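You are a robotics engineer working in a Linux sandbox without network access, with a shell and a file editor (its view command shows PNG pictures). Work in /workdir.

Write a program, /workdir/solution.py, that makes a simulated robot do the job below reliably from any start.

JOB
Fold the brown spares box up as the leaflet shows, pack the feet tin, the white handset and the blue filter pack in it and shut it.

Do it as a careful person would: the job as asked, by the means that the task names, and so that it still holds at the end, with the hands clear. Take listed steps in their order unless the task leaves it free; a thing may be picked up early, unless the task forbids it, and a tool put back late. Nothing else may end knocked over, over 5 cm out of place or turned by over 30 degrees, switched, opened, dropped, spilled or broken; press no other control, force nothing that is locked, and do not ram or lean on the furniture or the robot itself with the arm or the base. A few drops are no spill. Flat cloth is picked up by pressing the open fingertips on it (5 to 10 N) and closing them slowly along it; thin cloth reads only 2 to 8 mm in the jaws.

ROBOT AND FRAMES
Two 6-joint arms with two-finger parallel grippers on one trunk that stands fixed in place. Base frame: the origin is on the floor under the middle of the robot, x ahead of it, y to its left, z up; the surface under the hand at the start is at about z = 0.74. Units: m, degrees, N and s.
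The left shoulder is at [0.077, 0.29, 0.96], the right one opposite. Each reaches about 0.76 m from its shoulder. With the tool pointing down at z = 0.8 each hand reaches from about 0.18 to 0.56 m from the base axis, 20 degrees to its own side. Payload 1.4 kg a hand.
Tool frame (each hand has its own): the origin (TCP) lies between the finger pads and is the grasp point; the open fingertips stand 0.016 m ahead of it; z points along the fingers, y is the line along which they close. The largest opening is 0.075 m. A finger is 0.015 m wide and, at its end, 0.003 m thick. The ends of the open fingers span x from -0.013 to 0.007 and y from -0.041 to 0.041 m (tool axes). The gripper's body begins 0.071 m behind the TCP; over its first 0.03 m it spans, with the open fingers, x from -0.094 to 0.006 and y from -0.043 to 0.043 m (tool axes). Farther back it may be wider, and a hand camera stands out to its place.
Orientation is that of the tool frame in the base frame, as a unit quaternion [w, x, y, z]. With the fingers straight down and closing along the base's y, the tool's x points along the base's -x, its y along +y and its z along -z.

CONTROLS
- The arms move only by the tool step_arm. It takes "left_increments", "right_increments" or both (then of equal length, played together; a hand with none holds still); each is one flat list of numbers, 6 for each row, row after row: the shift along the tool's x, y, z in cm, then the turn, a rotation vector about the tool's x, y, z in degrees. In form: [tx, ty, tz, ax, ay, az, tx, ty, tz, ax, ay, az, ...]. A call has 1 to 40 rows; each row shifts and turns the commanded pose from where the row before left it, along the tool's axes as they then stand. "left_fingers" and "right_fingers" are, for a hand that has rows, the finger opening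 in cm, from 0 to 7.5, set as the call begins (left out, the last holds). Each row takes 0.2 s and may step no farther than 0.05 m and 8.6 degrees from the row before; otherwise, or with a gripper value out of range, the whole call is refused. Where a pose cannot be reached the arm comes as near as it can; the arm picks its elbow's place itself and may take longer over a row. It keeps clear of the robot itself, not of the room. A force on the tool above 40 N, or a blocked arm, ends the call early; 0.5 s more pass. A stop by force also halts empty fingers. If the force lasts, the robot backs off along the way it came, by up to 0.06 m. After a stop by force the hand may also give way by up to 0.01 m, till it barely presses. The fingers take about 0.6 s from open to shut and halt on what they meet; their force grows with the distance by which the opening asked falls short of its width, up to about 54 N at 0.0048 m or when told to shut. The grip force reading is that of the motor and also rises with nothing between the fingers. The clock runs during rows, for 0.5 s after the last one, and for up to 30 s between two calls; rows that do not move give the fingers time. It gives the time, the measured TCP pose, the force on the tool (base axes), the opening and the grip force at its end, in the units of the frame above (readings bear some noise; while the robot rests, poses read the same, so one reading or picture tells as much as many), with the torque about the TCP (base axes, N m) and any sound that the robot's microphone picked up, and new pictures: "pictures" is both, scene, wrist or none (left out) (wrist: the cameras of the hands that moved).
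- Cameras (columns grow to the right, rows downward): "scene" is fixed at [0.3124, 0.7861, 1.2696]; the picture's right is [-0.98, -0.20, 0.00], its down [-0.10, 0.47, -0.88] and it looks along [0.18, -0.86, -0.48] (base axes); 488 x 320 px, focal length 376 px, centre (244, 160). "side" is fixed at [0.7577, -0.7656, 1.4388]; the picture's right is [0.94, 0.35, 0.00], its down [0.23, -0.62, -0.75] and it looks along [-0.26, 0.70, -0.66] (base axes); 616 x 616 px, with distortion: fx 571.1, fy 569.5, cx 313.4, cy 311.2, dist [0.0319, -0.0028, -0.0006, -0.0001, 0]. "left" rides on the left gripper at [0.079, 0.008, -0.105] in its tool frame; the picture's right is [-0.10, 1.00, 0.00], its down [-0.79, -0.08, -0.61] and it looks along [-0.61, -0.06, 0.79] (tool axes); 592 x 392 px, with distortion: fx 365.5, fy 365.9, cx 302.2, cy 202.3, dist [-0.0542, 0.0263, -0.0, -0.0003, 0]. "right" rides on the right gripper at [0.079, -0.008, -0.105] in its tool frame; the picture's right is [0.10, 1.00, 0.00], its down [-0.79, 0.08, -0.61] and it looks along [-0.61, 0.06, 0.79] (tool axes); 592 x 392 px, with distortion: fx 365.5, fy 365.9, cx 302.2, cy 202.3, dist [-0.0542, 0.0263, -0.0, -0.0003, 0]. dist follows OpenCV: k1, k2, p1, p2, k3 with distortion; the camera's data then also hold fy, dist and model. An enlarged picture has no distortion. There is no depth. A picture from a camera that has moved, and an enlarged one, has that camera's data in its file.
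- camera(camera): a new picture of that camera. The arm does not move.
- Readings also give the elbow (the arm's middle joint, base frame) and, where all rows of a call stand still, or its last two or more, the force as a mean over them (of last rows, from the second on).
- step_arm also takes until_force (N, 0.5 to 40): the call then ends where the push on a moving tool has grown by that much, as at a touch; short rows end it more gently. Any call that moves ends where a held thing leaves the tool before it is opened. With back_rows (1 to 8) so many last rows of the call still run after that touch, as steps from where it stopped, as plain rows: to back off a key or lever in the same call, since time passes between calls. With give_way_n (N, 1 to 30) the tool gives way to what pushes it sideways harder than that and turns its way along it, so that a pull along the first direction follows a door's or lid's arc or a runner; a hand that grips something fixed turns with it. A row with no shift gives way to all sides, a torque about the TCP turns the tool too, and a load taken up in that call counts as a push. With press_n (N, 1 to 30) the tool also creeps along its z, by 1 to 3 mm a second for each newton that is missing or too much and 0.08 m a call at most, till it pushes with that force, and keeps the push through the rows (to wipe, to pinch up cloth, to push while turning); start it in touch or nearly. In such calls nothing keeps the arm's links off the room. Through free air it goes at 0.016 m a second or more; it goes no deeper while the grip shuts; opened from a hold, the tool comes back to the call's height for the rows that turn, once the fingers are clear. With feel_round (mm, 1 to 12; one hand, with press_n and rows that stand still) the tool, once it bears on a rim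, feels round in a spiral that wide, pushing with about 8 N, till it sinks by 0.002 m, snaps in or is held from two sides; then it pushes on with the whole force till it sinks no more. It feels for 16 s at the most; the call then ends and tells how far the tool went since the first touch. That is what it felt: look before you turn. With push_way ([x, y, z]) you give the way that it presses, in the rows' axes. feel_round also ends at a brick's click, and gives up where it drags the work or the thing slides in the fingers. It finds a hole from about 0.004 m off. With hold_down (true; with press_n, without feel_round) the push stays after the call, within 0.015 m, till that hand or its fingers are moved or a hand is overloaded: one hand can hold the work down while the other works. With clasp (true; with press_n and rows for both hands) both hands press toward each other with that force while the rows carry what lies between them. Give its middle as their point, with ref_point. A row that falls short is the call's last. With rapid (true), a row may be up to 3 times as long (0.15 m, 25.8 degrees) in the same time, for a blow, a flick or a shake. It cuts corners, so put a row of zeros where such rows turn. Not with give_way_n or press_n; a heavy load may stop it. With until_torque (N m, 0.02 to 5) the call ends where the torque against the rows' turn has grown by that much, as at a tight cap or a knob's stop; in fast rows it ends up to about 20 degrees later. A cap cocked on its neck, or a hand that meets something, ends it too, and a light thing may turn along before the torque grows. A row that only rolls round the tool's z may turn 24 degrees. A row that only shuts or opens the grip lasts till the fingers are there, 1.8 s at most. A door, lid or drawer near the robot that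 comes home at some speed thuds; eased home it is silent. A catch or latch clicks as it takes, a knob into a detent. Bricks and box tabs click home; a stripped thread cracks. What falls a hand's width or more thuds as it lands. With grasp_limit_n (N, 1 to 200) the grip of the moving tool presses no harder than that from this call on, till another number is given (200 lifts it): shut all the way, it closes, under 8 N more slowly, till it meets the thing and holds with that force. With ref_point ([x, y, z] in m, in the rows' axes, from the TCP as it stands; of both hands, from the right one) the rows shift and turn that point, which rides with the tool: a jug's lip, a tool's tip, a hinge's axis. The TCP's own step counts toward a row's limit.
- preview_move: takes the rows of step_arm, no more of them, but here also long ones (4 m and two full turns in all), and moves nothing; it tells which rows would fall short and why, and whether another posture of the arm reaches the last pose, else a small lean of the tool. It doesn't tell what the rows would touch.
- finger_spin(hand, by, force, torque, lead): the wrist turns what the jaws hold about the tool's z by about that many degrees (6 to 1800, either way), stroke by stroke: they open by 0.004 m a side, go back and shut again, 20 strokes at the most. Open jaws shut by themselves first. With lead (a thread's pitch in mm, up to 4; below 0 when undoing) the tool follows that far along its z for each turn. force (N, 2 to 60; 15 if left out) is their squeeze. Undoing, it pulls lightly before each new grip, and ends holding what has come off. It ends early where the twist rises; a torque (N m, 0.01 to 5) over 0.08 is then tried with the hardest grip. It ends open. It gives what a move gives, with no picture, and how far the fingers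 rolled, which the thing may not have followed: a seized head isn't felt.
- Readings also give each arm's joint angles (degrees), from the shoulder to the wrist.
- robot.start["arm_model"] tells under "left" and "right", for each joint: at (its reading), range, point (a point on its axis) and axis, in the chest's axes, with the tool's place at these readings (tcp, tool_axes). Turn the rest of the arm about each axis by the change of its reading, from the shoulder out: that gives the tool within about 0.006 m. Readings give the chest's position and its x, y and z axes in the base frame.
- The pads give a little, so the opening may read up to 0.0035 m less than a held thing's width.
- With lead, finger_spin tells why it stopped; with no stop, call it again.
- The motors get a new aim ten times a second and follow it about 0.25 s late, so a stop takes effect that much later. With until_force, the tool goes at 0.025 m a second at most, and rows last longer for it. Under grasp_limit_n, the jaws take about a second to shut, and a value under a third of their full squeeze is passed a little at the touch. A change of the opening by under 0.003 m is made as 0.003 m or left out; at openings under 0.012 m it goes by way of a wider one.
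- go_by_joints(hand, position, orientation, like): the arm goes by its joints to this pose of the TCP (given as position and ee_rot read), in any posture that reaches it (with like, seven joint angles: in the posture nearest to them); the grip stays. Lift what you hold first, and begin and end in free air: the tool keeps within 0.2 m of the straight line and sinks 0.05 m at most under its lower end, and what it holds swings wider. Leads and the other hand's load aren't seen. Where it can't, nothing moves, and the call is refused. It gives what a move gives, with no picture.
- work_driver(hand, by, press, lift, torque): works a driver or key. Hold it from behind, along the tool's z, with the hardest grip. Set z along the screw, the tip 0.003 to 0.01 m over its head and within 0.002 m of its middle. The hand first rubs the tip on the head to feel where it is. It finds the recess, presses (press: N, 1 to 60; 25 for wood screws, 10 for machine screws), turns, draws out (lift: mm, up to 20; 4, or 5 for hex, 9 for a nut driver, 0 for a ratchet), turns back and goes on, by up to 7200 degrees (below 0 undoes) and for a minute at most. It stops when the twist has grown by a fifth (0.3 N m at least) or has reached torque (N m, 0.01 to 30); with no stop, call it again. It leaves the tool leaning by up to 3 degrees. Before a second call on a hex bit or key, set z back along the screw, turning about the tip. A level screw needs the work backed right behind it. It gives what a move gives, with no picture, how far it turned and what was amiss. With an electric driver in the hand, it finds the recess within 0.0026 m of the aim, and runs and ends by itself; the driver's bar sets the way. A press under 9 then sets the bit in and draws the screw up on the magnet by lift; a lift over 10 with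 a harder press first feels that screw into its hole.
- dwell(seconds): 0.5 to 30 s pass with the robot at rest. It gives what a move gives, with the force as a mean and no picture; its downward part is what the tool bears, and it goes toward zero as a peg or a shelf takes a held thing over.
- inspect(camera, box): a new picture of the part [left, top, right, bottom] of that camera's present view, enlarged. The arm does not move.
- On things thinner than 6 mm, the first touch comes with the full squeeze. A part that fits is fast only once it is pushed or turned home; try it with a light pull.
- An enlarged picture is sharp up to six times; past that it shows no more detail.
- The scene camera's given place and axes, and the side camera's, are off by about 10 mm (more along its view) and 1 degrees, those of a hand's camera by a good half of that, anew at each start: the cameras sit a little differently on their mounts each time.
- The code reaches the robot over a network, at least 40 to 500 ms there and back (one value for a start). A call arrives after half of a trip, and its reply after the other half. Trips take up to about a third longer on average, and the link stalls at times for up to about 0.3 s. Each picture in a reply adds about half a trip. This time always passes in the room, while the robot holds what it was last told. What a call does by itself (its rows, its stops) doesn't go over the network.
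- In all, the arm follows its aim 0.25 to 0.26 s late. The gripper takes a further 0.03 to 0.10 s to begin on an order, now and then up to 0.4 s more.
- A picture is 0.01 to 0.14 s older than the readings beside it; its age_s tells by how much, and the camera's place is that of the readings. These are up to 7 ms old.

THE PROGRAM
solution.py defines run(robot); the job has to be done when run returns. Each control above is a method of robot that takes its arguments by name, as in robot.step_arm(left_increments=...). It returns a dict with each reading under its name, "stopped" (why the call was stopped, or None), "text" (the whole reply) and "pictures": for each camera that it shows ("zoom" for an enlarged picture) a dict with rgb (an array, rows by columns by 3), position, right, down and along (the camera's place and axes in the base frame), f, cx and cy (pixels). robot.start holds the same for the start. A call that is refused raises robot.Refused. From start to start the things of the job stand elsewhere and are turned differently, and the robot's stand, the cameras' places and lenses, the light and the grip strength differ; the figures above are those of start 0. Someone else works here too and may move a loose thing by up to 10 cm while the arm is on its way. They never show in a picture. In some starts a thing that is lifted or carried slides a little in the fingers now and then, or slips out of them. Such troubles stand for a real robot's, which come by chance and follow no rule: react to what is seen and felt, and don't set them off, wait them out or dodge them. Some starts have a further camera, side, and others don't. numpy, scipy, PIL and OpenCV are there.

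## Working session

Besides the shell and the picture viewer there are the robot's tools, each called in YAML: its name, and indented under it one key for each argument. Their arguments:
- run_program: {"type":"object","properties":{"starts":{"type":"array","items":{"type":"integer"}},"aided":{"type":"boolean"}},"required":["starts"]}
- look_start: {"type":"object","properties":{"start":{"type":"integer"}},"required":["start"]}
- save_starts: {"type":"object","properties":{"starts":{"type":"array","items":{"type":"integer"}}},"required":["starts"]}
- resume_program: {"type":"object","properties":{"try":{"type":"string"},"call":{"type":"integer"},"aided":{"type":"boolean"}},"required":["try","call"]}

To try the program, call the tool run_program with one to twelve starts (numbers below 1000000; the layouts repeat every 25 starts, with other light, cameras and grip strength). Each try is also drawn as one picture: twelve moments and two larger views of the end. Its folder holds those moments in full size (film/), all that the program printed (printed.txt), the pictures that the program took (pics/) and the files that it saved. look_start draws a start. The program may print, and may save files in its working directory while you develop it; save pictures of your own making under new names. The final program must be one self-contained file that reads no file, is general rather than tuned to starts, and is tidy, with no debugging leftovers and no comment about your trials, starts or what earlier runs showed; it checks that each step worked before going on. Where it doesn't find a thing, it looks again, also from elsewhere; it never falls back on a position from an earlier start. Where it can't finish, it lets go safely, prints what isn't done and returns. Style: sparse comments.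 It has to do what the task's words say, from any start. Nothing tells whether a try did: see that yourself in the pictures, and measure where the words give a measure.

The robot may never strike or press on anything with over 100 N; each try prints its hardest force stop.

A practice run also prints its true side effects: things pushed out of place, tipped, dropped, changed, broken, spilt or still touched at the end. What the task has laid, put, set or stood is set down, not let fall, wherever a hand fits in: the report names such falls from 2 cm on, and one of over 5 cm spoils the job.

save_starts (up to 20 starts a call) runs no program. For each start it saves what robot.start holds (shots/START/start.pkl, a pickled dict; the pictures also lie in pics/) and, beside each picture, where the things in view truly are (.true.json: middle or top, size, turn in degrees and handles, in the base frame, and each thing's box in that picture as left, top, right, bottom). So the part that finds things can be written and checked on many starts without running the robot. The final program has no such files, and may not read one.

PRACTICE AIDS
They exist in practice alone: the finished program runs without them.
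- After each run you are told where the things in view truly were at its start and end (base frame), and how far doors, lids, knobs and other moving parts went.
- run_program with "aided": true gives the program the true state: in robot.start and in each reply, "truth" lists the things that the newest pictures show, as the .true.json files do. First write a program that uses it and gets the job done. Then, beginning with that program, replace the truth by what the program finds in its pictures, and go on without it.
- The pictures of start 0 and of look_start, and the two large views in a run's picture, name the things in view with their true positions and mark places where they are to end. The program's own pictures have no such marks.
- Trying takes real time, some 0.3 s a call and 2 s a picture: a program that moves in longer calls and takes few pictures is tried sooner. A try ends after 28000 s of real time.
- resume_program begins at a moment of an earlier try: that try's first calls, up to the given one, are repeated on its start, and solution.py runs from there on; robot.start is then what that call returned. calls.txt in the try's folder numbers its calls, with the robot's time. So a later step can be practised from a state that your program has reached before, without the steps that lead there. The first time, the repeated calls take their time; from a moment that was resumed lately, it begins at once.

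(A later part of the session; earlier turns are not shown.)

```bash
cd /workdir; cat src/10_kin.py src/20_motion.py src/30_plan.py
```

```text
import cv2
import numpy as np
from scipy.spatial.distance import cdist
from scipy.spatial.transform import Rotation

TABLE = 0.74
HANDS = {"left": 1, "right": -1}
UP = np.array([0.0, 0.0, 1.0])


class Failed(Exception):
    """A step that could not be done."""


def vec(*values):
    return np.array(values, float)


def unit(v):
    return np.asarray(v, float) / (np.linalg.norm(v) + 1e-12)


def cross(a, b):
    return vec(a[1] * b[2] - a[2] * b[1], a[2] * b[0] - a[0] * b[2], a[0] * b[1] - a[1] * b[0])


def wrap(degrees, period=360.0):
    return (degrees + period / 2) % period - period / 2


def rot(axis, angle):
    c, s = np.cos(angle), np.sin(angle)
    i, j = (axis + 1) % 3, (axis + 2) % 3
    R = np.eye(3)
    R[i, i] = R[j, j] = c
    R[j, i], R[i, j] = s, -s
    return R


def exp_rot(w):
    return cv2.Rodrigues(np.array(w, float))[0]


def log_rot(R):
    return Rotation.from_matrix(R).as_rotvec()


def between(a, b, t):
    """The pose a fraction t of the way from pose a to pose b."""
    return a[0] + (b[0] - a[0]) * t, a[1] @ exp_rot(log_rot(a[1].T @ b[1]) * t)


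def raised(pose, height):
    return pose[0] + UP * height, pose[1]


# ---------------------------------------------------------------- arm model
# Poses are (point, axes); the point is the middle between the fingertips.

TIP = vec(0.001, 0.0, 0.016)
JOINT_LOW = np.radians([-140, -88, 16, -88, -88, -118])
JOINT_HIGH = np.radians([140, 118, 175, 88, 88, 118])
JOINT_AXES = (2, 1, 1, 1, 2, 0)
LINKS = np.array([[0.02, 0, 0], [0, 0, 0.264], [0.245, 0, 0.06], [0.0741, 0, 0], [0, 0, 0],
                  [0.1663 + TIP[2], 0, -0.044 - TIP[0]]])
FLANGE = np.array([[0, 0, 1.0], [0, 1, 0], [-1, 0, 0]])


def arm_base(hand):
    return vec(0.06, 0.3 * HANDS[hand], 0.96)


def chain(hand, q):
    """Joint points, joint axes and the tool's pose."""
    p, R, points, axes = arm_base(hand), np.eye(3), [], []
    for axis, angle, link in zip(JOINT_AXES, q - vec(0, 0, np.pi / 2, 0, 0, 0), LINKS):
        points.append(p)
        axes.append(R[:, axis])
        R = R @ rot(axis, angle)
        p = p + R @ link
    return np.array(points), np.array(axes), p, R @ FLANGE


def solve_joints(hand, p, R):
    """Closed-form inverse of chain; out of reach shows as an elbow below its limit."""
    wrist = p - R @ (TIP + (0.044, 0, 0.1663)) - arm_base(hand)
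    turn = np.arctan2(wrist[1], wrist[0])
    local = rot(2, -turn) @ R @ FLANGE.T
    swing = np.arcsin(np.clip(local[1, 0], -1, 1))
    pitch = np.arctan2(-local[2, 0], local[0, 0])
    rest = rot(2, -swing) @ rot(1, -pitch) @ local
    r = np.hypot(wrist[0], wrist[1]) - LINKS[0, 0] - LINKS[3, 0] * np.cos(pitch)
    z = wrist[2] + LINKS[3, 0] * np.sin(pitch)
    upper, fore = LINKS[1, 2], np.linalg.norm(LINKS[2])
    c = (r * r + z * z - upper ** 2 - fore ** 2) / (2 * upper * fore)
    bend = np.arccos(np.clip(c, -1, 1)) - 3 * max(c - 1, 0)
    shoulder = np.arctan2(r, z) - np.arctan2(fore * np.sin(bend), upper + fore * np.cos(bend))
    elbow = bend + np.arctan2(LINKS[2, 2], LINKS[2, 0])
    return vec(turn, shoulder, elbow, pitch - shoulder - elbow + np.pi / 2, swing,
               np.arctan2(rest[2, 1], rest[1, 1]))


def gravity_load(hand, q):
    P, A, _, R = chain(hand, q)
    masses = ((1.2, (P[1] + P[2]) / 2), (0.85, (P[2] + P[3]) / 2), (0.8, P[4]),
              (0.6, P[4] + 0.06 * R[:, 2]))
    load = np.zeros(6)
    for j in range(1, 5):
        lever = sum(m * (c - P[j]) for m, c in masses[j - 1:])
        load[j] = 9.81 * (A[j, 1] * lever[0] - A[j, 0] * lever[1])
    return load


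def friction_band(hand, q):
    """How far each joint trails its command while it moves."""
    return np.radians(vec(0.35, 0.2 + 0.16 * abs(gravity_load(hand, q)[1]), 0.95, 1.2, 0.92, 0.97))


# Calibration: joint offsets, base shift, base tilt, camera shift, camera turn, sag, play.
ARM_SIGMA = np.r_[np.radians([1, 1, 1, 4, 4, 4]), [0.015] * 3, [0.012] * 2, [0.006] * 3,
                  [0.011] * 3, 0.5, 0.4]
SAG = np.radians([0, 0.05, 0.06, 0.45, 0.4, 0])
PLAY = np.radians([0.17, 0.1, 0.02, 0.06, 0.12, 0.06])


def true_pose(hand, q, cal, way=0.0):
    """The tool's pose for motor angles q; way is the direction each joint last moved in."""
    load = gravity_load(hand, q) - vec(0, 9, 4.5, 0, 0, 0)
    _, _, p, R = chain(hand, q + cal[:6] + SAG * (1 + cal[17]) * load - PLAY * (1 + cal[18]) * way)
    tilt, centre = exp_rot((cal[9], cal[10], 0)), vec(0.35, 0.1 * HANDS[hand], 0.8)
    return centre + tilt @ (p - centre) + cal[6:9], tilt @ R


def motor_joints(hand, pose, cal):
    p, R = pose
    for _ in range(5):
        q = solve_joints(hand, p, R) - cal[:6]
        if q[2] + cal[2] < JOINT_LOW[2]:
            break
        got_p, got_R = true_pose(hand, q, cal)
        if np.linalg.norm(pose[0] - got_p) < 1e-4:
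            break
        p, R = p + pose[0] - got_p, pose[1] @ got_R.T @ R
    return q


def joint_margin(q):
    room = np.minimum(q - JOINT_LOW, JOINT_HIGH - q)
    room[2] = (room[2] - 0.1) / 2
    return np.degrees(room.min())


def tool_axes(heading, lean=0.0, toward=0.0):
    """Fingers down with their flared side toward heading, then leant to point toward a bearing."""
    t = np.radians(toward)
    return (exp_rot(np.radians(lean) * vec(np.sin(t), -np.cos(t), 0))
            @ rot(2, np.radians(heading)) @ np.diag([-1.0, 1, -1]))


class Frame:
    """Level axes on the table, in mm and degrees; they may be mirrored."""

    def __init__(self, origin, ex, ey):
        self.origin, self.axes = origin, np.column_stack([ex, ey, UP])
        self.mirror = np.sign(cross(ex, ey)[2])

    def at(self, x, y, z=0.0):
        return self.origin + self.axes @ (x, y, z) / 1000

    def local(self, point):
        return 1000 * (point - self.origin) @ self.axes

    def sub(self, x, y, ex, ey):
        return Frame(self.at(x, y), self.axes[:, :2] @ ex, self.axes[:, :2] @ ey)

    def pose(self, x, y, z, heading, lean_x=0.0, lean_y=0.0, aside=0.0, push=(0, 0, 0), share=1.0):
        """Flared side toward heading, fingers pointing along x and y by the leans.

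        With aside, the tool's middle lies that far from the point along the closing line, toward x.
        """
        heading, lean_x, lean_y = np.radians([heading, lean_x, lean_y])
        R = self.axes @ rot(1, -lean_x) @ rot(0, lean_y) @ rot(2, heading) * (-1, self.mirror, -1)
        shift = -np.sign(np.sin(heading)) * self.mirror * aside / 1000 * R[:, 1]
        force = self.axes @ push
        return self.at(x, y, z) + shift, R, np.r_[force, share * cross(force, shift)]


# ---------------------------------------------------------------- motion

def joint_load(hand, q, push):
    """The joint torques that give a force and a torque at the fingertips."""
    points, axes, p, _ = chain(hand, q)
    return np.cross(axes, p - points) @ push[:3] + axes @ push[3:]


class Arms:
    """Moves both tools along true paths, leading each joint by its friction."""

    def __init__(self, robot):
        self.robot = robot
        self.reading = robot.start
        self.cal = {h: np.zeros(len(ARM_SIGMA)) for h in HANDS}
        self.command = {h: self.read_pose(h) for h in HANDS}
        self.way = {h: np.zeros(6) for h in HANDS}
        self.goal = {h: None for h in HANDS}
        self.aimed = {h: self.joints(h) for h in HANDS}
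        self.leading = {h: np.zeros(6) for h in HANDS}
        self.adrift = set()

    def read_pose(self, hand):
        return chain(hand, self.joints(hand))[2:]

    def joints(self, hand):
        """The joint readings, refined by the finer position reading."""
        a = self.reading[hand + "_joint angles"]
        side = HANDS[hand]
        q = np.radians([-side * a[0], a[1], a[3], a[4], side * (a[5] - 90), -side * a[6]])
        points, axes, p, R = chain(hand, q)
        J = np.cross(axes, p - points)
        return q + J @ np.linalg.solve(J.T @ J, self.reading[hand + "_position"] + R @ TIP - p)

    def pose(self, hand):
        q = self.joints(hand)
        if self.goal[hand]:
            q = q - SAG * joint_load(hand, q, self.goal[hand][2])
        return true_pose(hand, q, self.cal[hand], self.way[hand])

    def opening(self, hand):
        return 1000 * self.reading[hand + "_gripper_width"]

    def margin(self, hand, pose):
        return joint_margin(motor_joints(hand, pose, self.cal[hand]))

    def send(self, commands, **options):
        """Plays equally long lists of commanded poses, split to fit the limits of a row."""
        rows = {h: [] for h in commands}
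        ends = []
        last = {h: self.command[h] for h in commands}
        for i in range(len(next(iter(commands.values())))):
            parts = int(max(max(np.linalg.norm(c[i][0] - last[h][0]) / 0.045,
                                np.linalg.norm(log_rot(last[h][1].T @ c[i][1])) / 0.145)
                            for h, c in commands.items())) + 1
            first = dict(last)
            for k in range(1, parts + 1):
                for h, c in commands.items():
                    (p0, R0), (p, R) = last[h], between(first[h], c[i], k / parts)
                    shift = R0.T @ (p - R @ TIP - p0 + R0 @ TIP)
                    rows[h].append(np.r_[100 * shift, np.degrees(log_rot(R0.T @ R))])
                    last[h] = (p, R)
                ends.append(dict(last))
        for i in range(0, len(ends), 40):
            before = {h: self.joints(h) for h in HANDS}
            call = {h + "_increments": np.ravel(r[i:i + 40]).tolist() for h, r in rows.items()}
            check = self.robot.preview_move(**call)["text"]
            if "fall short" in check:
                raise Failed(check)
            self.reading = self.robot.step_arm(**call, **options)
            self.command.update(ends[min(i + 40, len(ends)) - 1])
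            for h in HANDS:
                self.way[h] = np.clip(self.way[h] + (self.joints(h) - before[h]) / PLAY, -1, 1)
                trail = solve_joints(h, *self.command[h]) - self.joints(h)
                sliding = np.abs(trail) > 0.6 * friction_band(h, self.joints(h))
                moved = np.abs(self.joints(h) - before[h]) > 0.003
                self.way[h] = np.where(sliding & moved, np.sign(trail), self.way[h])
            if self.reading["stopped"]:
                print("STOP", self.reading["stopped"])
                self.command = {h: self.read_pose(h) for h in HANDS}
                self.goal = {h: None for h in HANDS}
                self.adrift = set(HANDS)
                return False
        return True

    def lead(self, hand, pose, push):
        """The command that makes the soft joints reach a pose and push with a force."""
        q = motor_joints(hand, pose, self.cal[hand])
        if joint_margin(q) < -2:
            raise Failed(f"a pose of the {hand} hand is out of reach {pose[0]} {np.degrees(q)}")
        moving = np.abs(q - self.aimed[hand]) > 0.001
        self.leading[hand] = np.where(moving, np.sign(q - self.aimed[hand]), self.leading[hand])
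        self.aimed[hand] = np.where(moving, q, self.aimed[hand])
        aim = (q + self.leading[hand] * (0.85 * friction_band(hand, q) + PLAY) - DROOP
               + joint_load(hand, q, push) * (1 / STIFFNESS + SAG))
        return chain(hand, np.clip(aim, JOINT_LOW + 0.03, JOINT_HIGH - 0.03))[2:]

    def anchor(self, hand):
        """A stop leaves the command only roughly known; this sets it afresh, in free air."""
        p, R = self.command[hand]
        self.reading = self.robot.go_by_joints(
            hand=hand, position=(p - R @ TIP).tolist(),
            orientation=np.roll(Rotation.from_matrix(R).as_quat(), 1).tolist(),
            like=list(self.reading[hand + "_joint angles"]))
        self.adrift.discard(hand)

    def travel(self, goals, **options):
        """Goes through free air by the joints, so that no wrist turns past its limit."""
        paths = {}
        for h, goal in goals.items():
            if h in self.adrift:
                self.anchor(h)
            start = (self.goal[h] or self.pose(h))[:2]
            q0, q1 = (motor_joints(h, pose[:2], self.cal[h]) for pose in (start, goal))
            paths[h] = []
            for t in (0.2, 0.4, 0.6, 0.8):
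                paths[h].append(true_pose(h, q0 + t * (q1 - q0), self.cal[h]))
            paths[h].append(goal)
        return self.move(paths, step=0.04, turn=8, **options)

    def bear(self, hand, push, pose=None, **options):
        """Pushes from where the hand stands, or from a pose close by."""
        self.goal[hand] = (*(pose or self.pose(hand))[:2], np.r_[push, 0, 0, 0][:6])
        self.aimed[hand] = motor_joints(hand, self.goal[hand][:2], self.cal[hand])
        self.leading[hand] = np.zeros(6)
        return self.move({hand: [self.goal[hand]]}, **options)

    def move(self, paths, step=0.03, turn=6.0, rest=1, fingers=None, **options):
        """Moves each hand through its waypoints (point, axes[, push]); the hands share the legs."""
        legs = max(len(w) for w in paths.values())
        commands = {h: [] for h in paths}
        for i in range(legs):
            last = {h: self.goal[h] or (*self.pose(h), np.zeros(6)) for h in paths}
            to = {h: (*w[min(i, len(w) - 1)], np.zeros(6))[:3] for h, w in paths.items()}
            n = int(max(max(np.linalg.norm(to[h][0] - last[h][0]) / step,
                            np.degrees(np.linalg.norm(log_rot(last[h][1].T @ to[h][1]))) / turn)
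                        for h in paths)) + 1
            for h in paths:
                for t in np.arange(1, n + 1) / n:
                    push = last[h][2] + t * (to[h][2] - last[h][2])
                    commands[h].append(self.lead(h, between(last[h], to[h], t), push))
            self.goal.update(to)
        options.update({h + "_fingers": w / 10 for h, w in (fingers or {}).items()})
        return self.send({h: c + c[-1:] * rest for h, c in commands.items()}, **options)


STIFFNESS = vec(75, 75, 75, 20, 11, 11)
DROOP = np.radians([0, 0.12, 0.25, 0, 0, 0])


# ---------------------------------------------------------------- choosing postures

HAND_BALLS = np.array([[-10, 35, -12, 6], [-10, -35, -12, 6], [40, 38, -76, 6], [40, -38, -76, 6],
                       [-92, 20, -77, 12], [-92, -20, -77, 12], [-48, 0, -135, 36],
                       [87, 0, -135, 18], [-45, 0, -182, 36]]) / 1000
BALL_RADII = np.r_[HAND_BALLS[:, 3], 0.035, 0.052, 0.04]


def arm_room(hand, poses, opening, cal):
    """For many poses at once: the joints' margin in degrees, and balls that cover the arm."""
    p, R = np.array([w[0] for w in poses]) - cal[6:9], np.array([w[1] for w in poses])
    wrist = p - R @ (TIP + (0.044, 0, 0.1663))
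    reach = wrist - arm_base(hand)
    span = np.hypot(reach[:, 0], reach[:, 1])
    out = reach * (1, 1, 0) / span[:, None]
    side = np.cross(UP, out)
    swing = np.arcsin(np.clip((R[:, :, 2] * side).sum(1), -1, 1))
    pitch = np.arctan2(-R[:, 2, 2], (R[:, :, 2] * out).sum(1))
    along = np.cos(pitch)[:, None] * out - np.sin(pitch)[:, None] * UP
    back = np.cross(along, side)
    roll = np.arctan2((R[:, :, 1] * back).sum(1), -(R[:, :, 0] * back).sum(1))
    r = span - LINKS[0, 0] - LINKS[3, 0] * np.cos(pitch)
    z = reach[:, 2] + LINKS[3, 0] * np.sin(pitch)
    upper, fore = LINKS[1, 2], np.linalg.norm(LINKS[2])
    c = (r * r + z * z - upper ** 2 - fore ** 2) / (2 * upper * fore)
    bend = np.arccos(np.clip(c, -1, 1)) - 3 * np.maximum(c - 1, 0)
    shoulder = np.arctan2(r, z) - np.arctan2(fore * np.sin(bend), upper + fore * np.cos(bend))
    elbow = bend + np.arctan2(LINKS[2, 2], LINKS[2, 0])
    q = np.c_[0 * r, shoulder, elbow, pitch - shoulder - elbow + np.pi / 2, swing, roll] - cal[:6]
    room = np.minimum(q - JOINT_LOW, JOINT_HIGH - q)
    room[:, 2] = (room[:, 2] - 0.1) / 2
    local = HAND_BALLS[:, :3] + np.sign(HAND_BALLS[:, 1:2]) * vec(0, opening / 2000, 0)
    knuckle = wrist - 0.068 * along
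    forearm = np.sin(shoulder + bend)[:, None] * out + np.cos(shoulder + bend)[:, None] * UP
    balls = np.concatenate([p[:, None] + local @ R.transpose(0, 2, 1),
                            np.stack([wrist + 0.068 * back, knuckle, knuckle - 0.12 * forearm], 1)], 1)
    return np.degrees(room.min(1)), balls


def tightness(arms, moves):
    """The least room, in mm, that the hands' (poses, opening) leave; a degree counts as 2.5 mm."""
    if isinstance(moves, list):
        return min(tightness(arms, stage) for stage in moves)
    room, covers = [], []
    for hand, (poses, opening) in moves.items():
        margin, balls = arm_room(hand, poses, opening, arms.cal[hand])
        outside = np.maximum(np.maximum(balls - (0.162, 0.47, 0.88), (-1, -0.47, 0.76) - balls), 0)
        room += [2.5 * margin.min(), 1000 * (np.linalg.norm(outside, axis=2) - BALL_RADII).min() - 8,
                 1000 * (balls[:, 6:, 2] - BALL_RADII[6:] - TABLE).min() - 35]
        covers.append(balls.reshape(-1, 3))
    if len(covers) == 2:
        a, b = [np.resize(BALL_RADII, len(c)) for c in covers]
        room.append(1000 * (cdist(*covers) - a[:, None] - b).min() - 10)
    return min(room)


def choose(arms, make, ranges, enough=25.0):
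    """Picks values, each from (low, liked, high, cost of straying), that leave the arms room."""
    low, liked, high, weight = np.array(ranges, float).T
    rng = np.random.default_rng(0)

    def worth(x):
        stray = (x - liked) / np.maximum(high - liked, liked - low).clip(1e-6)
        return min(tightness(arms, make(*x)), enough) - weight @ stray ** 2

    tried = [(worth(x), x) for x in [liked, *rng.uniform(low, high, (60, len(low)))]]
    for spread in (0.25, 0.18, 0.12, 0.08, 0.05):
        tried = sorted(tried, key=lambda t: -t[0])[:5]
        for _, x in tried * 8:
            x = np.clip(x + spread * (high - low) * rng.normal(size=len(x)) * (rng.random(len(x)) < 0.6),
                        low, high)
            tried.append((worth(x), x))
    best = max(tried, key=lambda t: t[0])[1]
    return best, tightness(arms, make(*best))
```

```bash
cd /workdir; cat exp/dev.py exp/e3.py exp/e4.py exp/b2.py
```

```text
import pickle, traceback, builtins
_out=open('out.txt','w')
def print(*a): builtins.print(*a,file=_out,flush=True)
np.set_printoptions(precision=1, suppress=True, linewidth=200)
SHORT = {'right side':'sR','left side':'sL','right front ear':'feR','left front ear':'feL','right back ear':'beR','left back ear':'beL','front wall':'fw','wall top':'wt','inner wall':'iw','back wall':'bw','lid':'lid','right lid wing':'wR','left lid wing':'wL','lid flap':'fl'}
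class Log:
    def __init__(s,robot):
        s._r=robot; s.start=robot.start; s.Refused=robot.Refused; s.T={}; s.log=[('start',{},s.strip(robot.start))]
    def strip(s,r):
        s.T.update({t['name']:t for t in r.get('truth',[])}); s.fresh={t['name'] for t in r.get('truth',[])}
        return {k:v for k,v in r.items() if k!='pictures'}
    def __getattr__(s,n):
        def f(**k):
            r=getattr(s._r,n)(**k); s.log.append((n,k,s.strip(r)))
            for key in r:
                if 'sound' in key or 'heard' in key: print('   [%d]'%(len(s.log)-1),key,r[key])
            return r
        return f
    def save(s): pickle.dump(s.log,open('log.pkl','wb'))
    def state(s,full=False):
        b=s.T.get('brown spares box')
        if not b: return ''
        d={'box':f"{b['centre'][0]:.3f},{b['centre'][1]:.3f},{b['yaw']:.0f}"+(f" tilt{b['tilt']}" if b['tilt'] else '')}
        d.update({v:str(round(s.T['brown spares box '+k]['now'])) for k,v in SHORT.items() if 'brown spares box '+k in s.T})
        old={} if full else s.__dict__.get('old',{});s.old=d
        return ' '.join(f'{k}={v}' for k,v in d.items() if old.get(k,'0')!=v)
P=dict(pictures='scene')
class Job:
    def __init__(s,robot):
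        s.R=Log(robot);s.arms=A=Arms(s.R)
        A.cal['left'][:11]=np.r_[np.radians([-.4,-.35,-.14,.6,1.1,-3.3]),.0018,.0043,-.003,.0042,.0063]
        A.cal['right'][:11]=np.r_[np.radians([.2,1.18,-1.19,-4.9,-1.6,2.6]),-.0239,.0009,.0054,-.001,-.0048]
        if 'SIM' in globals(): A.cal={h:np.r_[np.zeros(17),-1,-1] for h in HANDS};SAG[:]=0;PLAY[:]=1e-5;DROOP[:]=0
        s.front,s.back='left','right';s.marks={};s.n0=0
        if 'STATE' in globals():
            m=pickle.loads(STATE);s.n0=m['call'];A.__dict__.update(m['arms']);s.R.T=m['T']
        s.sync()
    def ang(s,k): return s.R.T['brown spares box '+{v:n for n,v in SHORT.items()}[k]]['now']
    def mark(s,name):
        s.marks[name]=pickle.dumps(dict(call=s.n0+len(s.R.log)-1,T=s.R.T,arms={k:v for k,v in s.arms.__dict__.items() if k not in('robot','reading')}))
        pickle.dump(s.marks,open('marks.pkl','wb'))
    def sync(s):
        b=s.R.T['brown spares box'];Rb=rot(2,np.radians(b['yaw']))
        s.box=Frame(vec(*b['centre'][:2],.74),Rb[:,0],Rb[:,1])
    def sh(s,t,h=None,F=None):
        A=s.arms;x=[]
        if h: x=[F.local(A.pose(h)[0]),'w%.0f'%A.opening(h),np.array(A.reading[h+'_force'])@F.axes]
        print(len(s.R.log)-1,t,*x,s.R.state())
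    def park(s,hands=HANDS):
        s.arms.travel({k:(vec(.36,.3*HANDS[k],.9),tool_axes(0)) for k in hands},**P);s.sync()
    def drag(s,to,yaw1):
        A=s.arms;B=s.box;yaw=np.arctan2(*B.axes[1::-1,0]);d=np.radians(wrap(yaw1-np.degrees(yaw)))
        def at(t,z,N=0):
            Rb=rot(2,yaw+d*t);F=Frame(B.origin+(vec(*to,.74)-B.origin)*t,Rb[:,0],Rb[:,1])
            return {'left':F.pose(50,-30,z,180,push=(0,0,-N)),'right':F.pose(50,220,z,180,push=(0,0,-N))}
        go=lambda L,**k:A.move({h:[x[h] for x in L] for h in HANDS},**k)
        go([at(0,60),at(0,12)],fingers={h:40 for h in HANDS});go([at(0,1),at(0,1,7)],step=.004)
        go([at(t,2,7) for t in (.33,.66,1)]+[at(1,2),at(1,50)],step=.008,**P);s.sync();s.sh('dragged')
    def lift(s,h,F,L,span,top,back=14,grip=17):
        A=s.arms;w=min(75,L+8+back)
        def make(y,pitch,flip): return {h:([F.pose(-back,y,3,np.sign(flip+1e-9)*90,r,pitch,w/2) for r in (-2,top)],w)}
        (y,pitch,flip),room=choose(A,make,[span,(-20,0,20,10),(-1,0,1,0)]);H=np.sign(flip+1e-9)*90
        print('lift',y,pitch,H,room)
        at=lambda b,r,w,N=0:F.pose(*b,H,r,pitch,w/2,(0,0,-N))
        def inner():
            p,T=A.pose(h);return F.local(p-np.sign(T[:,1]@F.axes[:,0])*T[:,1]*A.opening(h)/2000)
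        z=6*abs(np.sin(np.radians(pitch)))
        A.travel({h:at((-back,y,90),-2,w)},fingers={h:w})
        for k,r1 in enumerate((25,top)):
            A.move({h:[at((-back,y,14),-2,w)]})
            A.move({h:[at((-back,y,z+1),-2,w)]},step=.004)
            A.bear(h,-20*UP);b=inner()
            A.bear(h,-20*UP,at(b,-2,L-b[0]),rest=2,fingers={h:0},grasp_limit_n=grip);b=inner()
            A.move({h:[at(b,r,L-b[0],25) for r in np.linspace(-2,r1,6)]},turn=8,**P);s.sh('roll',h,F)
            b=inner();A.move({h:[at(b,r1,A.opening(h),8)]},rest=0)
            A.move({h:[at(b+(0,0,3),r1,w),at(b+(0,0,6),r1/2,w)]},fingers={h:w},rest=0)
        A.move({h:[at((-back,y,90),0,w)]},**P);s.sh('up')
    def hold(s,h,pose):
        A=s.arms
        A.move({h:[raised(pose,.012)]},step=.02,rest=0);A.move({h:[pose]},step=.005);A.bear(h,-18*UP)
    def release(s,h):
        A=s.arms;p=A.pose(h);A.move({h:[p,raised(p,.01),raised(p,.09)]},**P)
    def over(s,h,F,L,width,span,spot,top=175,a0=20):
        A=s.arms;o='left' if h=='right' else 'right';r=L-11
        def path(y,pitch,H,l0,l1,angles):
            out=[]
            for a in angles:
                t=np.radians(a);f=width*.85/r;tt=max(t,1.57)
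                out.append(F.pose(r*np.cos(t)+4*np.sin(t),y,2+r*np.sin(t)-4*np.cos(t),H,l0+(l1-l0)*np.clip((a-30)/120,0,1),pitch,push=(-f*np.sin(tt),0,f*np.cos(tt))))
            return out
        def make(y,pitch,H,l0,l1,u,v,hh,lu,lv):
            return {h:([F.pose(L+14,y,6,H,l0,pitch)]+path(y,pitch,H,l0,l1,(90,top)),0),o:([s.box.pose(u,v,2,hh,lu,lv)],0)}
        sg=1 if o==s.front else -1
        x,room=choose(A,make,[span[:4],(-30,0,30,3),(span[4]-25,span[4],span[4]+25,5),(-30,-20,15,8),(-10,20,40,3),*spot,(60,180,300,0),(-30,0,10,2),(-35,sg*10,35,2)])
        print('over',x,room);y,pitch,H,l0,l1=x[:5]
        A.travel({o:raised(make(*x)[o][0][0],.09),h:F.pose(L+14,y,80,H,l0,pitch)},fingers={h:0,o:0},grasp_limit_n=200)
        s.hold(o,make(*x)[o][0][0])
        z=5+6*abs(np.sin(np.radians(pitch)))
        A.move({h:[F.pose(L+14,y,20,H,l0,pitch),F.pose(L+10,y,z,H,l0,pitch),F.pose(L-6,y,z,H,l0,pitch)]},step=.008,**P)
        for an in ((20,30,45,60),np.linspace(75,top,6)):
            A.move({h:path(*x[:5],an)},step=.006,**P);s.sh(an[-1],h,F)
        for k in range(2):
            p=F.local(A.pose(h)[0]);t=np.arctan2(p[2],p[0]);rr=np.hypot(p[0],p[2]);t=min(t+.25,np.radians(top))
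            A.move({h:[F.pose(rr*np.cos(t),p[1],rr*np.sin(t),H,l1,pitch,push=(-7*np.sin(t),0,9*np.cos(t)))]},step=.004,**P);s.sh('more',h,F)
        A.move({h:[w[:2] for w in path(*x[:5],(120,80))]+[F.pose(20,y,80,H,0,pitch)]},**P);s.sh('free')
        s.release(o)
    def ear(s,k,e,top):
        A=s.arms;h,o=(s.front,s.back)[::-e];F=s.box.sub(k*86.5,e*83.2,(-k,0),(0,e));r=36 if e>0 else 42
        turn=.75 if k>0 else 0
        lean=np.radians(90-s.ang('sR' if k>0 else 'sL'));a0=min(s.ang('bf'[e<0]+'e'+'RL'[k<0]),0)
        def path(H,lx,ly,angles):
            out=[]
            for a in angles:
                t=np.radians(a);f=.9*(a>a0)
                out.append(F.pose(r*np.sin(t)-7*np.cos(t),r*np.cos(t)+7*np.sin(t),22,H-turn*max(a,-10),lx,ly,push=(f*np.cos(t),-f*np.sin(t),0)))
            return out
        def make(H,lx,ly,u,v,hh,lu,lv):
            return {h:([F.pose(-14-45*np.sin(lean),r,82,H+10*turn,lx,ly)]+path(H,lx,ly,(-25,60,top)),0),o:([s.box.pose(u,-e*v,2,hh,lu,lv)],0)}
        x,room=choose(A,make,[(25,60,75,2) if k>0 else (-210,-180,-160,2),(-25,0,25,5),(-30,-15,15,5),(-40,0,40,1),(20,45,50,3),(60,180,300,0),(-30,0,10,2),(-35,e*10,35,2)])
        print('ear',x,room)
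        first=path(*x[:3],[a0-15-np.degrees(lean)])[0];H=make(*x)[o][0][0]
        A.travel({o:raised(H,.09),h:raised(first,.06)},fingers={h:0,o:0});s.hold(o,H)
        A.move({h:[first]},step=.015,**P)
        for an in ((a0,a0/2,0,20,40,60),(80,100,120,135,top)):
            A.move({h:path(*x[:3],an)},step=.008,**P);s.sh(an[-1],h,F)
        b=[w[:2] for w in path(*x[:3],(120,90,60))]
        A.move({h:b+[raised(b[-1],.06)]},**P);s.sh('free');s.release(o);s.sync()
    def wall(s):
        A=s.arms;h,o=s.front,s.back;F=s.box.sub(0,-86.5,(0,-1),(-1,0))
        D=lambda a:vec(np.cos(np.radians(a)),np.sin(np.radians(a)))
        def at(a,f,lean,w,push=0,r=31):
            b=45.1*D(a)+6.7*D(a+f/2)+r*D(a+f)+1.5*D(a+f-90)+(0,1.5);n=push*D(a+f+90)
            return F.pose(b[0],0,max(b[1],6),90,lean,0,w/2,(n[0],0,n[1]))
        def make(u,v,hh,lu,lv):
            return {h:([at(60,80,-50,42),at(90,180,0,11)],42),o:([s.box.pose(u,v,2,hh,lu,lv)],0)}
        x,room=choose(A,make,[(-20,0,20,1),(20,35,45,3),(150,200,260,0),(-30,0,10,2),(-35,-20,0,2)]);print('wall',x,room)
        H=make(*x)[o][0][0];first=F.pose(108,0,8,90,0,0,21)
        A.travel({o:raised(H,.09),h:raised(first,.08)},fingers={h:42,o:0},grasp_limit_n=200);s.hold(o,H)
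        A.move({h:[first]},step=.015,**P);s.sh('down',h,F)
        for W,w in (([F.pose(86,0,8,90,0,0,21),at(10,35,-20,42,1),at(28,42,-40,42,1.5)],42),([at(55,42,-45,42,1.5),at(88,42,-45,42,2)],42),([at(92,70,-38,42,3),at(92,100,-22,42,3)],42),([at(92,120,-10,34,3),at(92,140,0,30,3)],30),([at(90,180,0,11)],0)):
            A.move({h:W},step=.008,fingers={h:w},rest=2,**P);s.sh('w',h,F)
            s.R.inspect(camera='side',box=[170,170,370,370])
        print([k for k in A.reading if k not in s.R.start])
        A.move({h:[at(90,180,0,11)]},fingers={h:35},rest=2);s.release(h);s.release(o);s.sh('done');s.sync()
def run(robot):
    J=Job(robot)
    try: body(J)
    except Exception: print(traceback.format_exc()[-500:])
    finally: J.R.save()
def sind(a): return np.sin(np.radians(a))
def cosd(a): return np.cos(np.radians(a))
def sync(s):
    T=s.R.T;b=T['brown spares box'];y=np.radians(b['yaw']);R2=rot(2,y)[:2,:2];M=[[1,0,0],[0,1,0],[0,0,.057]];r=[0,0,0]
    for n,p in (('right side',(.0865,0)),('left side',(-.0865,0)),('back wall',(0,.0865)),('front wall',(0,-.0865))):
        if 'brown spares box '+n in s.R.fresh:
            d=R2@p;M+=[[1,0,-d[1]],[0,1,d[0]]];r+=list(vec(*T['brown spares box '+n]['pivot'][:2])-b['centre'][:2]-d)
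    x=np.linalg.lstsq(M,r,rcond=None)[0];Rb=rot(2,y+x[2]);s.box=Frame(vec(*(b['centre'][:2]+x[:2]),.74),Rb[:,0],Rb[:,1])
Job.sync=sync
def crease(s,h,mk,key,L,span,rho=33,top=170,goal=70,bmax=48,grip=17,n=5,press=0,geo=None,pit=(-20,0,20,10),fl=(-1,0,1,0)):
    A=s.arms;F=mk();w0=75
    def make(y,pitch,flip): return {h:([F.pose(-bb,y,z,np.sign(flip+1e-9)*90,r,pitch,w/2) for bb,z,r,w in ((22,70,0,75),(22,3,-2,75),(22,3,rho,55),(45,3,rho,15))],w0)}
    (y,pitch,flip),room=choose(A,make,[span,pit,fl]);H=np.sign(flip+1e-9)*90
    print('crease',key,np.r_[y,pitch,H,room])
    at=lambda b,r,w,N=0,sh=1:F.pose(*b,H,r,pitch,w/2,(0,0,-N),sh)
    def inner():
        p,T=A.pose(h);return F.local(p-np.sign(T[:,1]@F.axes[:,0])*T[:,1]*A.opening(h)/2000)
    def sh(t): print(len(s.R.log)-1,t,inner(),'w%.0f'%A.opening(h),np.round(np.array(A.reading[h+'_force'])@F.axes),s.R.state())
    z=6*abs(sind(pitch))
    for k in range(n):
        a0=s.ang(key) if not geo else geo()
        if a0>goal: break
        xe=max(L*cosd(a0),0)+1.5*sind(a0);back=min(69-xe,bmax if a0>10 else 22);r0=2 if a0>50 else -2
        if k==0: A.travel({h:at((-back,y,70),-2,w0)},fingers={h:w0})
        A.move({h:[at((-back,y,14),r0,w0)]})
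        A.move({h:[at((-back,y,z+1),r0,w0)]},step=.004)
        wr=at((0,0,0),r0,w0,20,1 if a0>50 else .7 if a0>10 else .1)[2];A.bear(h,wr);b=inner();b[2]=z+3
        A.bear(h,wr,at(b,r0,xe-b[0]),rest=2,fingers={h:xe-b[0]-8},grasp_limit_n=grip if a0<10 else 12,**P);b[:2]=inner()[:2];sh('shut')
        B=A.opening(h)-xe;W=lambda r:B*cosd(r)+np.sqrt(max(L*L-(L*sind(a0)+B*sind(r)-(B+xe)*sind(r0))**2,0))+1.5*sind(a0)
        r1=rho if a0>10 or geo else 26
        for rr in ([(r0,r1)] if a0<25 else [(r0,r1*.5),(r1*.5,r1)]):
            ok=A.move({h:[at(b,r,W(r)-3,25) for r in np.linspace(*rr,6 if a0<25 else 3)[1:]]},turn=8,fingers={h:W(rr[1])-6},**P);sh('roll')
        wf=max(B*sind(top)/sind(top-r1)+4,12)
        while ok and a0>=25 and A.opening(h)>wf+3:
            w=max(A.opening(h)-9,wf);before=A.opening(h)
            ok=A.move({h:[at(b,r1,w,25)]},fingers={h:w},**P);sh('close')
            if A.opening(h)>before-3: ok=False
        if ok and press and B>42:
            A.move({h:[at(b,r1,A.opening(h)+4,25)]},fingers={h:A.opening(h)+4},grasp_limit_n=200)
            for r1 in (25,17,10):
                A.move({h:[at(b,r1,A.opening(h),press)]},**P);sh('flat')
        w=A.opening(h)
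        for t in ((.35,.7,1) if w<40 else (.5,1)):
            A.move({h:[at(b,r1*(1-t),w+(w0-w)*t,20 if t<1 else 8)]},fingers={h:w+(w0-w)*t},turn=8,rest=0)
        A.move({h:[at(b,0,w0),at(b+(0,0,12),0,w0)]},**P);sh('free');s.sync();F=mk()
        if ok and press and B>42: break
    A.move({h:[raised(A.goal[h],.07)]},**P)
def shift(s,to,yaw1,N=7,u=50):
    A=s.arms;B=s.box;yaw=np.arctan2(*B.axes[1::-1,0]);d=np.radians(wrap(yaw1-np.degrees(yaw)));spots={'left':(u,-20),'right':(u,215)}
    def fr(t):
        Rb=rot(2,yaw+d*t);return Frame(B.origin+(vec(*to,.74)-B.origin)*t,Rb[:,0],Rb[:,1])
    def at(t,z,N=0,mu=0): return {h:(*fr(t).pose(*p,z,180)[:2],np.r_[N*(mu*unit(fr(t+.1).at(*p)-fr(t).at(*p))-UP),0,0,0]) for h,p in spots.items()}
    go=lambda L,**k:A.move({h:[x[h] for x in L] for h in HANDS},**k)
    def rep(t):
        s.sync();print(t,[(s.box.local(A.pose(h)[0]),vec(*A.reading[h+'_force'])) for h in HANDS],s.R.state())
    A.travel(at(0,80),fingers={h:40 for h in HANDS});go([at(0,12)]);go([at(0,3),at(0,3,N)],step=.004,**P);rep(0)
    for t in (.33,.66,1): go([at(t,3,N,.7)],step=.008,**P);rep(t)
    go([at(1,3),at(1,80)],step=.008,**P);s.sync();s.sh('dragged')
def zoom(s,p,r=70,cam='side'):
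    c=s.R.start['pictures'].get(cam) or s.R.camera(camera=cam)['pictures'][cam];d=p-c['position'];u,v=c['cx']+c['f']*(d@c['right'])/(d@c['along']),c['cy']+c['f']*(d@c['down'])/(d@c['along'])
    s.R.inspect(camera=cam,box=[int(u-r),int(v-r),int(u+r),int(v+r)])
def flatten(s,h,o,F,N=30):
    A=s.arms;H=s.box.pose(0,62,2,180,0,-28)
    A.travel({o:raised(H,.09),h:F.pose(35,-35,80,90,0,10)},fingers={h:0,o:0},grasp_limit_n=200);s.hold(o,H)
    A.move({h:[F.pose(35,-35,32,90,0,10)]+[F.pose(36*cosd(a)+4*sind(a),-35,2+36*sind(a)-4*cosd(a),90,0,10,push=(-3*sind(a),0,3*cosd(a))) for a in (80,100,120,135)]},step=.006,**P);s.sh('fl',h,F)
    for n in (10,20,30,36):
        A.bear(h,F.axes@(-.2*n,0,-n),rest=2,**P);s.sh('press',h,F)
    A.bear(h,0*UP);s.release(h);s.release(o);s.sh('free');s.sync()
def square(s,h,F):
    A=s.arms;at=lambda z,w,N=0:F.pose(-3,-20,z,90,5,0,w/2,(0,0,-N))
    A.travel({h:F.pose(5,-20,80,90)},fingers={h:44},grasp_limit_n=6);A.move({h:[F.pose(5,-20,20,90),F.pose(-2,-20,14,90,10)]})
    A.move({h:[F.pose(-2,-20,14,90,10)]},fingers={h:3},rest=3,**P);s.sh('square',h,F)
    A.move({h:[F.pose(0,-20,20,90)]},fingers={h:44});A.move({h:[F.pose(5,-20,80,90)]},**P);s.sh('free');s.sync()
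def wall(s):
    A=s.arms;h,o=s.front,s.back;F=s.box.sub(0,-86.5,(0,-1),(-1,0));D=lambda a:vec(cosd(a),sind(a));G={}
    def Z(): zoom(s,s.box.at(-60,-80,25),35) if 'SIM' not in globals() else SIM.snap(eye=(-.5,-.05,.1),at=(0,-.09,.035),fl=1000,size=(330,220))
    def corner(a,f): return 45.1*D(a)+6.7*D(a+f*.3)+(0,1.5)
    def held(a,lean,r=24):
        b=corner(a,90+lean-a)+r*D(90+lean);n=(3 if a>5 else 0)*D(a+90);return F.pose(b[0],-15,b[1],G['H'],lean,push=(n[0],0,n[1]))
    def behind(a,lean,w,r=38,f=3):
        b=r*D(a)+1.5*D(a-90)+(0,1.5);n=f*D(a+90);return F.pose(b[0],G['Y'],b[1],G['H'],lean,G['P']*(1+lean/42),-w/2,(n[0],0,n[1]-4*(f==0 and w>10)))
    def make(Y,H,Pi,u,v,hh,lu,lv,py,ph,px,pl):
        G.update(Y=Y,H=np.sign(H+1e-9)*90,P=Pi)
        return [{h:([held(90,20),held(45,20,65),behind(90,0,30),behind(50,-42,75)],42),o:([s.box.pose(u,v,2,hh,lu,lv)],0)},{h:([behind(90,0,10,18)],10),o:([F.pose(-4,py,z,ph,px,pl) for z in (45,70)],3)}]
    x,room=choose(A,make,[(18,20,22,2),(.5,.7,1,0),(-12,-10,0,4),(-20,0,20,1),(20,50,60,3),(150,180,260,0),(-30,0,10,2),(-40,-20,0,2),(-76,-65,-50,0),(120,136,170,1),(10,28,32,1),(0,22,30,1)]);print('wall',x,room)
    M=make(*x);H=M[0][o][0][0];top=M[1][o][0];f0=s.ang('wt')+s.ang('iw');Y=G['Y']
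    A.travel({o:raised(H,.09),h:held(0,f0-90,80)},fingers={h:36,o:0},grasp_limit_n=200);s.hold(o,H)
    A.move({h:[held(0,f0-90)]},step=.015);A.move({h:[held(0,f0-90)]},fingers={h:0},grasp_limit_n=15,rest=3,**P);s.sh('grip',h,F)
    A.move({h:[held(a,min(f0-90+a*.7,20)) for a in (15,30,45,60,75,90)]},step=.008,**P);s.sh('raised',h,F)
    A.move({h:[held(70,20)[:2],held(45,20)[:2]]},step=.008);A.move({h:[held(45,20)[:2]]},fingers={h:40},rest=2);A.move({h:[held(45,20,65)[:2]]},**P);s.sh('let go');a=s.ang('fw')
    s.sync();F=s.box.sub(0,-86.5,(0,-1),(-1,0))
    A.move({h:[F.pose(55,Y,95,G['H'],0,0,-37),F.pose(60,Y,45,G['H'],-42,0,-37),behind(a-15,-42,75)[:2]]},fingers={h:75},**P);Z()
    dn=lambda lean,w,z,N:F.pose(1.5,Y,z,G['H'],lean,G['P']*(1+lean/42),-w/2,(0,0,-N))
    for W,w in (([behind(b,-42,75) for b in (60,75,90)],75),([behind(90,-42,58)],58),([behind(90,-42,42)],42),([behind(90,-20,42,28,1),dn(0,42,28,6)],42),([dn(0,32,20,9)],32),([dn(0,24,15,9)],24),([dn(0,16,14,9)],16),([dn(0,10,14,9)],0)):
        A.move({h:W},step=.008,fingers={h:w},rest=2,grasp_limit_n=15,**P);s.sh('w',h,F)
    Z();s.mark('clamped')
    A.move({h:[A.goal[h]]},fingers={h:0},grasp_limit_n=200,rest=4,**P);s.sh('hard',h,F);Z()
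    A.bear(h,-20*UP,rest=3,**P);s.sh('down',h,F);Z()
    A.bear(h,0*UP);A.move({h:[A.goal[h]]},fingers={h:70},rest=2,**P);s.sh('open',h,F);Z()
def wall2(s):
    A=s.arms;h,o=s.front,s.back;F=s.box.sub(0,-86.5,(0,-1),(-1,0));D=lambda a:vec(cosd(a),sind(a));Y=-10
    def Z(): zoom(s,s.box.at(-70,-80,30),35) if 'SIM' not in globals() else SIM.snap(eye=(-.5,-.05,.1),at=(0,-.09,.035),fl=1000,size=(330,220))
    f0=s.ang('wt')+s.ang('iw')
    def at(a,f,lean,w,push=0,r=30,down=0):
        b=45.1*D(a)+6.7*D(a+np.clip(f-35,8,90))+r*D(a+f)+(1.5 if w else 3.5)*D(a+f-90)+(0,1.5);n=push*D(a+min(f,90)+90)
        return F.pose(b[0],Y,max(b[1],7),90,lean,0,w/2,(n[0],0,n[1]))
    def make(u,v,hh,lu,lv):
        return {h:([at(90,60,-35,0),at(90,100,0,38),at(90,180,0,11)],42),o:([s.box.pose(u,v,2,hh,lu,lv)],0)}
    x,room=choose(A,make,[(0,10,20,1),(20,45,55,3),(170,180,260,0),(-30,0,10,2),(-40,-20,0,2)]);print('wall',x,room)
    H=make(*x)[o][0][0];first=F.pose(56+46*cosd(f0),Y,8,90,-45)
    A.travel({o:raised(H,.09),h:raised(first,.08)},fingers={h:0,o:0},grasp_limit_n=200);s.hold(o,H)
    A.move({h:[first]},step=.015,**P);s.sh('down',h,F);Z()
    tip=lambda x,z,lean,w,fx,fz:F.pose(x,Y,z,90,lean,0,w/2,(fx,0,fz))
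    for W,w in (([F.pose(75,Y,8,90,-45),at(5,f0+5,-45,0,1),at(20,f0+10,-45,0,1.5),at(35,f0+10,-35,0,1.7)],0),([at(40,f0+10,-30,16,1.7)],16),([at(45,f0+10,-30,32,1.7)],32),([at(50,f0+10,-30,48,1.7)],48),([at(a,f0+15,-30,48,2,r) for a,r in ((65,27),(80,22))]+[tip(-8,64,-30,48,-4,-4)],48),([tip(-17,56,-25,48,-7,-5),tip(-27,49,-20,48,-6,-6)],48),([tip(-37,42,-15,48,-5,-6)],48),([at(91,125,-10,39,7,36)],39),([at(91,145,-5,29,8,34)],29),([at(90,165,0,19,8,32)],19),([at(90,180,0,10,5,32)],0)):
        A.move({h:W},step=.008,fingers={h:w},rest=2,grasp_limit_n=25,**P);s.sh('w',h,F);Z()
    s.mark('clamped')
    A.move({h:[A.goal[h]]},fingers={h:0},grasp_limit_n=200,rest=4,**P);s.sh('hard',h,F);Z()
    A.bear(h,-20*UP,rest=3,**P);s.sh('down',h,F);Z()
    A.bear(h,0*UP);A.move({h:[A.goal[h]]},fingers={h:70},rest=2,**P);s.sh('open',h,F);s.release(h);s.release(o);s.sh('done');s.sync();Z()
def wall3(s,stage=0,dz=2):
    A=s.arms;h,o=s.front,s.back;mk=lambda:s.box.sub(0,-86.5,(0,-1),(-1,0));F=mk();D=lambda a:vec(cosd(a),sind(a));Y=-15
    def Z(): zoom(s,s.box.at(-60,-90,25),40) if 'SIM' not in globals() else SIM.snap(eye=(-.5,-.05,.1),at=(0,-.1,.035),fl=1000,size=(330,220))
    f0=s.ang('wt')+s.ang('iw')
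    def held(a,lean,r,N=0,along=0):
        b=45.1*D(a)+r*D(90+lean)+(0,1.5);n=N*D(a+90)-along*D(90+lean);return F.pose(b[0],Y,b[1],90,lean,push=(n[0],0,n[1]))
    def behind(a,lean,w,r=38,f=3):
        b=r*D(a)+1.5*D(a-90)+(0,1.5);n=f*D(a+90);return F.pose(b[0],Y,b[1],90,lean,0,-w/2,(n[0],0,n[1]))
    dn=lambda lean,w,z,N:F.pose(1.5,Y,z,90,lean,0,-w/2,(0,0,-N))
    def make(u,v,hh,lu,lv):
        return {h:([held(90,10,2),held(40,20,50),behind(90,0,42)],42),o:([s.box.pose(u,v,2,hh,lu,lv)],0)}
    x,room=choose(A,make,[(0,10,20,1),(20,40,42,3),(178,180,260,0),(-30,0,10,2),(-25,-20,0,2)]);print('wall',x,room)
    H=make(*x)[o][0][0]
    def go(W,w,N=200,**k): A.move({h:W},step=.008,fingers={h:w},rest=2,grasp_limit_n=N,**P);s.sh('w',h,F)
    A.travel({o:raised(H,.09),h:raised(held(0,-50,65),.07)},fingers={h:24,o:0},grasp_limit_n=200);s.hold(o,H)
    if stage<1:
        e=lambda r:F.pose(51.8+r*cosd(f0),Y,max(2+r*sind(f0),15),90,-50)
        A.move({h:[e(60)]},step=.015);go([e(30)],24);go([e(30)],0,15)
        go([held(a,l,36,1.5) for a,l in ((12,-48),(25,-40),(45,-22),(65,-2),(88,15))],0,15)
        go([held(65,-8,36),held(42,-28,36)],0,15);go([held(42,-28,36)],26);go([held(42,-28,dz)],26);go([held(42,-28,dz)],0);Z()
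        go([held(42-40*t,-28+46*t,dz+(2-dz)*t,0,4) for t in (.25,.5,.75,1)],0);Z()
        go([held(0,18,2,0,7)],7);go([held(0,18,2,0,7)],0);go([held(0,18,2,0,7)],0)
        go([held(20,16,3),held(35,12,3)],0);go([held(35,12,2)],30);go([held(35,12,65)],30);Z();s.mark('top')
    s.release(o);s.park();s.mark('top2')
def roll(s,dx=0,dz=0,L=-50):
    A=s.arms;h,o=s.front,s.back;F=s.box.sub(0,-86.5-dx,(0,-1),(-1,0));F.origin[2]+=dz/1000;D=lambda a:vec(cosd(a),sind(a));Y=-15
    def behind(a,lean,w,r=37,f=3.5):
        b=r*D(a)+1.5*D(a-90)+(0,1.5);n=f*D(a+90);return F.pose(b[0],Y,b[1],90,lean,0,-w/2,(n[0],0,n[1]))
    dn=lambda lean,w,z,N:F.pose(1.5,Y,z,90,lean,0,-w/2,(-1,0,-N),-1)
    H=s.box.pose(3,42,2,178,9,-20)
    rep=lambda t:print('>',t,*[round(s.ang(k)) for k in('sR','feR','fw','wt','iw')])
    def go(W,w,N=200,**k): A.move({h:W},step=.008,fingers={h:w},rest=2,grasp_limit_n=N,**P);s.sh('w',h,F)
    a=s.ang('fw')
    A.travel({o:raised(H,.09),h:F.pose(65,Y,90,90,L,0,-37)},fingers={h:75,o:0},grasp_limit_n=200);s.hold(o,H)
    A.move({h:[F.pose(65,Y,30,90,L,0,-37),behind(a-15,L,75)[:2]]},**P)
    dn=lambda a,w,z,N:F.pose(1.5+z*cosd(a)*1.5,Y,z,90,0,0,-w/2,(0,0,-N),-1)
    go([behind(b,L,75,f=f) for b,f in ((50,1),(70,2.5),(83,3))],75);rep('up')
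    for w in (62,50): go([behind(81,L,w,f=2.5)],w,20)
    go([behind(81,-40,45,f=2)],45,20);rep('on')
    go([behind(81,-20,45,28,1),dn(81,45,28,6)],45,20);rep('dn')
    for a,w,z in ((83,35,20),(86,25,15),(88,16,14),(90,0,14)): go([dn(a,max(w,10),z,9)],w,20)
    s.mark('clamped');go([A.goal[h]],0);rep('hard')
    A.bear(h,0*UP);A.move({h:[A.goal[h]]},fingers={h:70},rest=2,**P);s.sh('open',h,F);rep('open')
def flat2(s,h,o,F,lean,r=38,N=26):
    A=s.arms;H=s.box.pose(0,150,2,180,0,0)
    at=lambda a,N:F.pose(r*cosd(a)+3*sind(a),-20,2+r*sind(a)-3*cosd(a),90,lean,0,push=(-N*sind(min(a+10,168)),0,N*cosd(min(a+10,168))))
    A.travel({o:raised(H,.09),h:raised(at(45,0),.05)},fingers={h:0,o:0},grasp_limit_n=200);s.hold(o,H)
    A.move({h:[at(a,n) for a,n in ((45,0),(80,1),(100,3),(120,4),(135,5))]},step=.006,**P);s.sh('fl',h,F)
    for a,n in ((142,10),(148,17),(154,23),(160,N)):
        A.move({h:[at(a,n)]},rest=2,**P);s.sh('press',h,F)
    A.move({h:[at(a,0) for a in (145,120,100,70)]+[raised(at(70,0),.05)]},**P);s.release(o);s.sh('free');s.sync()
def body(J):
    for k,l in ((1,-15),(-1,10)): flat2(J,'left','right',J.box.sub(k*86.5,0,(k,0),(0,1)),l)
    J.park();J.mark('sides')
    for e in (1,-1):
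        for k in (1,-1): J.ear(k,e,150)
    J.park();J.mark('ears');print('EARS',J.R.state(1))
    crease(J,'left',lambda:J.box.sub(0,-135,(0,-1),(-1,0)),'iw',46.7,(-13,-12,-11,3),top=150,goal=21,bmax=20,geo=lambda:J.ang('wt')+J.ang('iw'),pit=(14,15,16,1),fl=(.5,.7,1,0),rho=28)
    J.park();J.mark('iw')
    wall3(J);roll(J);J.release('left');J.release('right');J.park();J.mark('wall');print(J.R.state(1));zoom(J,J.box.at(0,-40,25),70)
```

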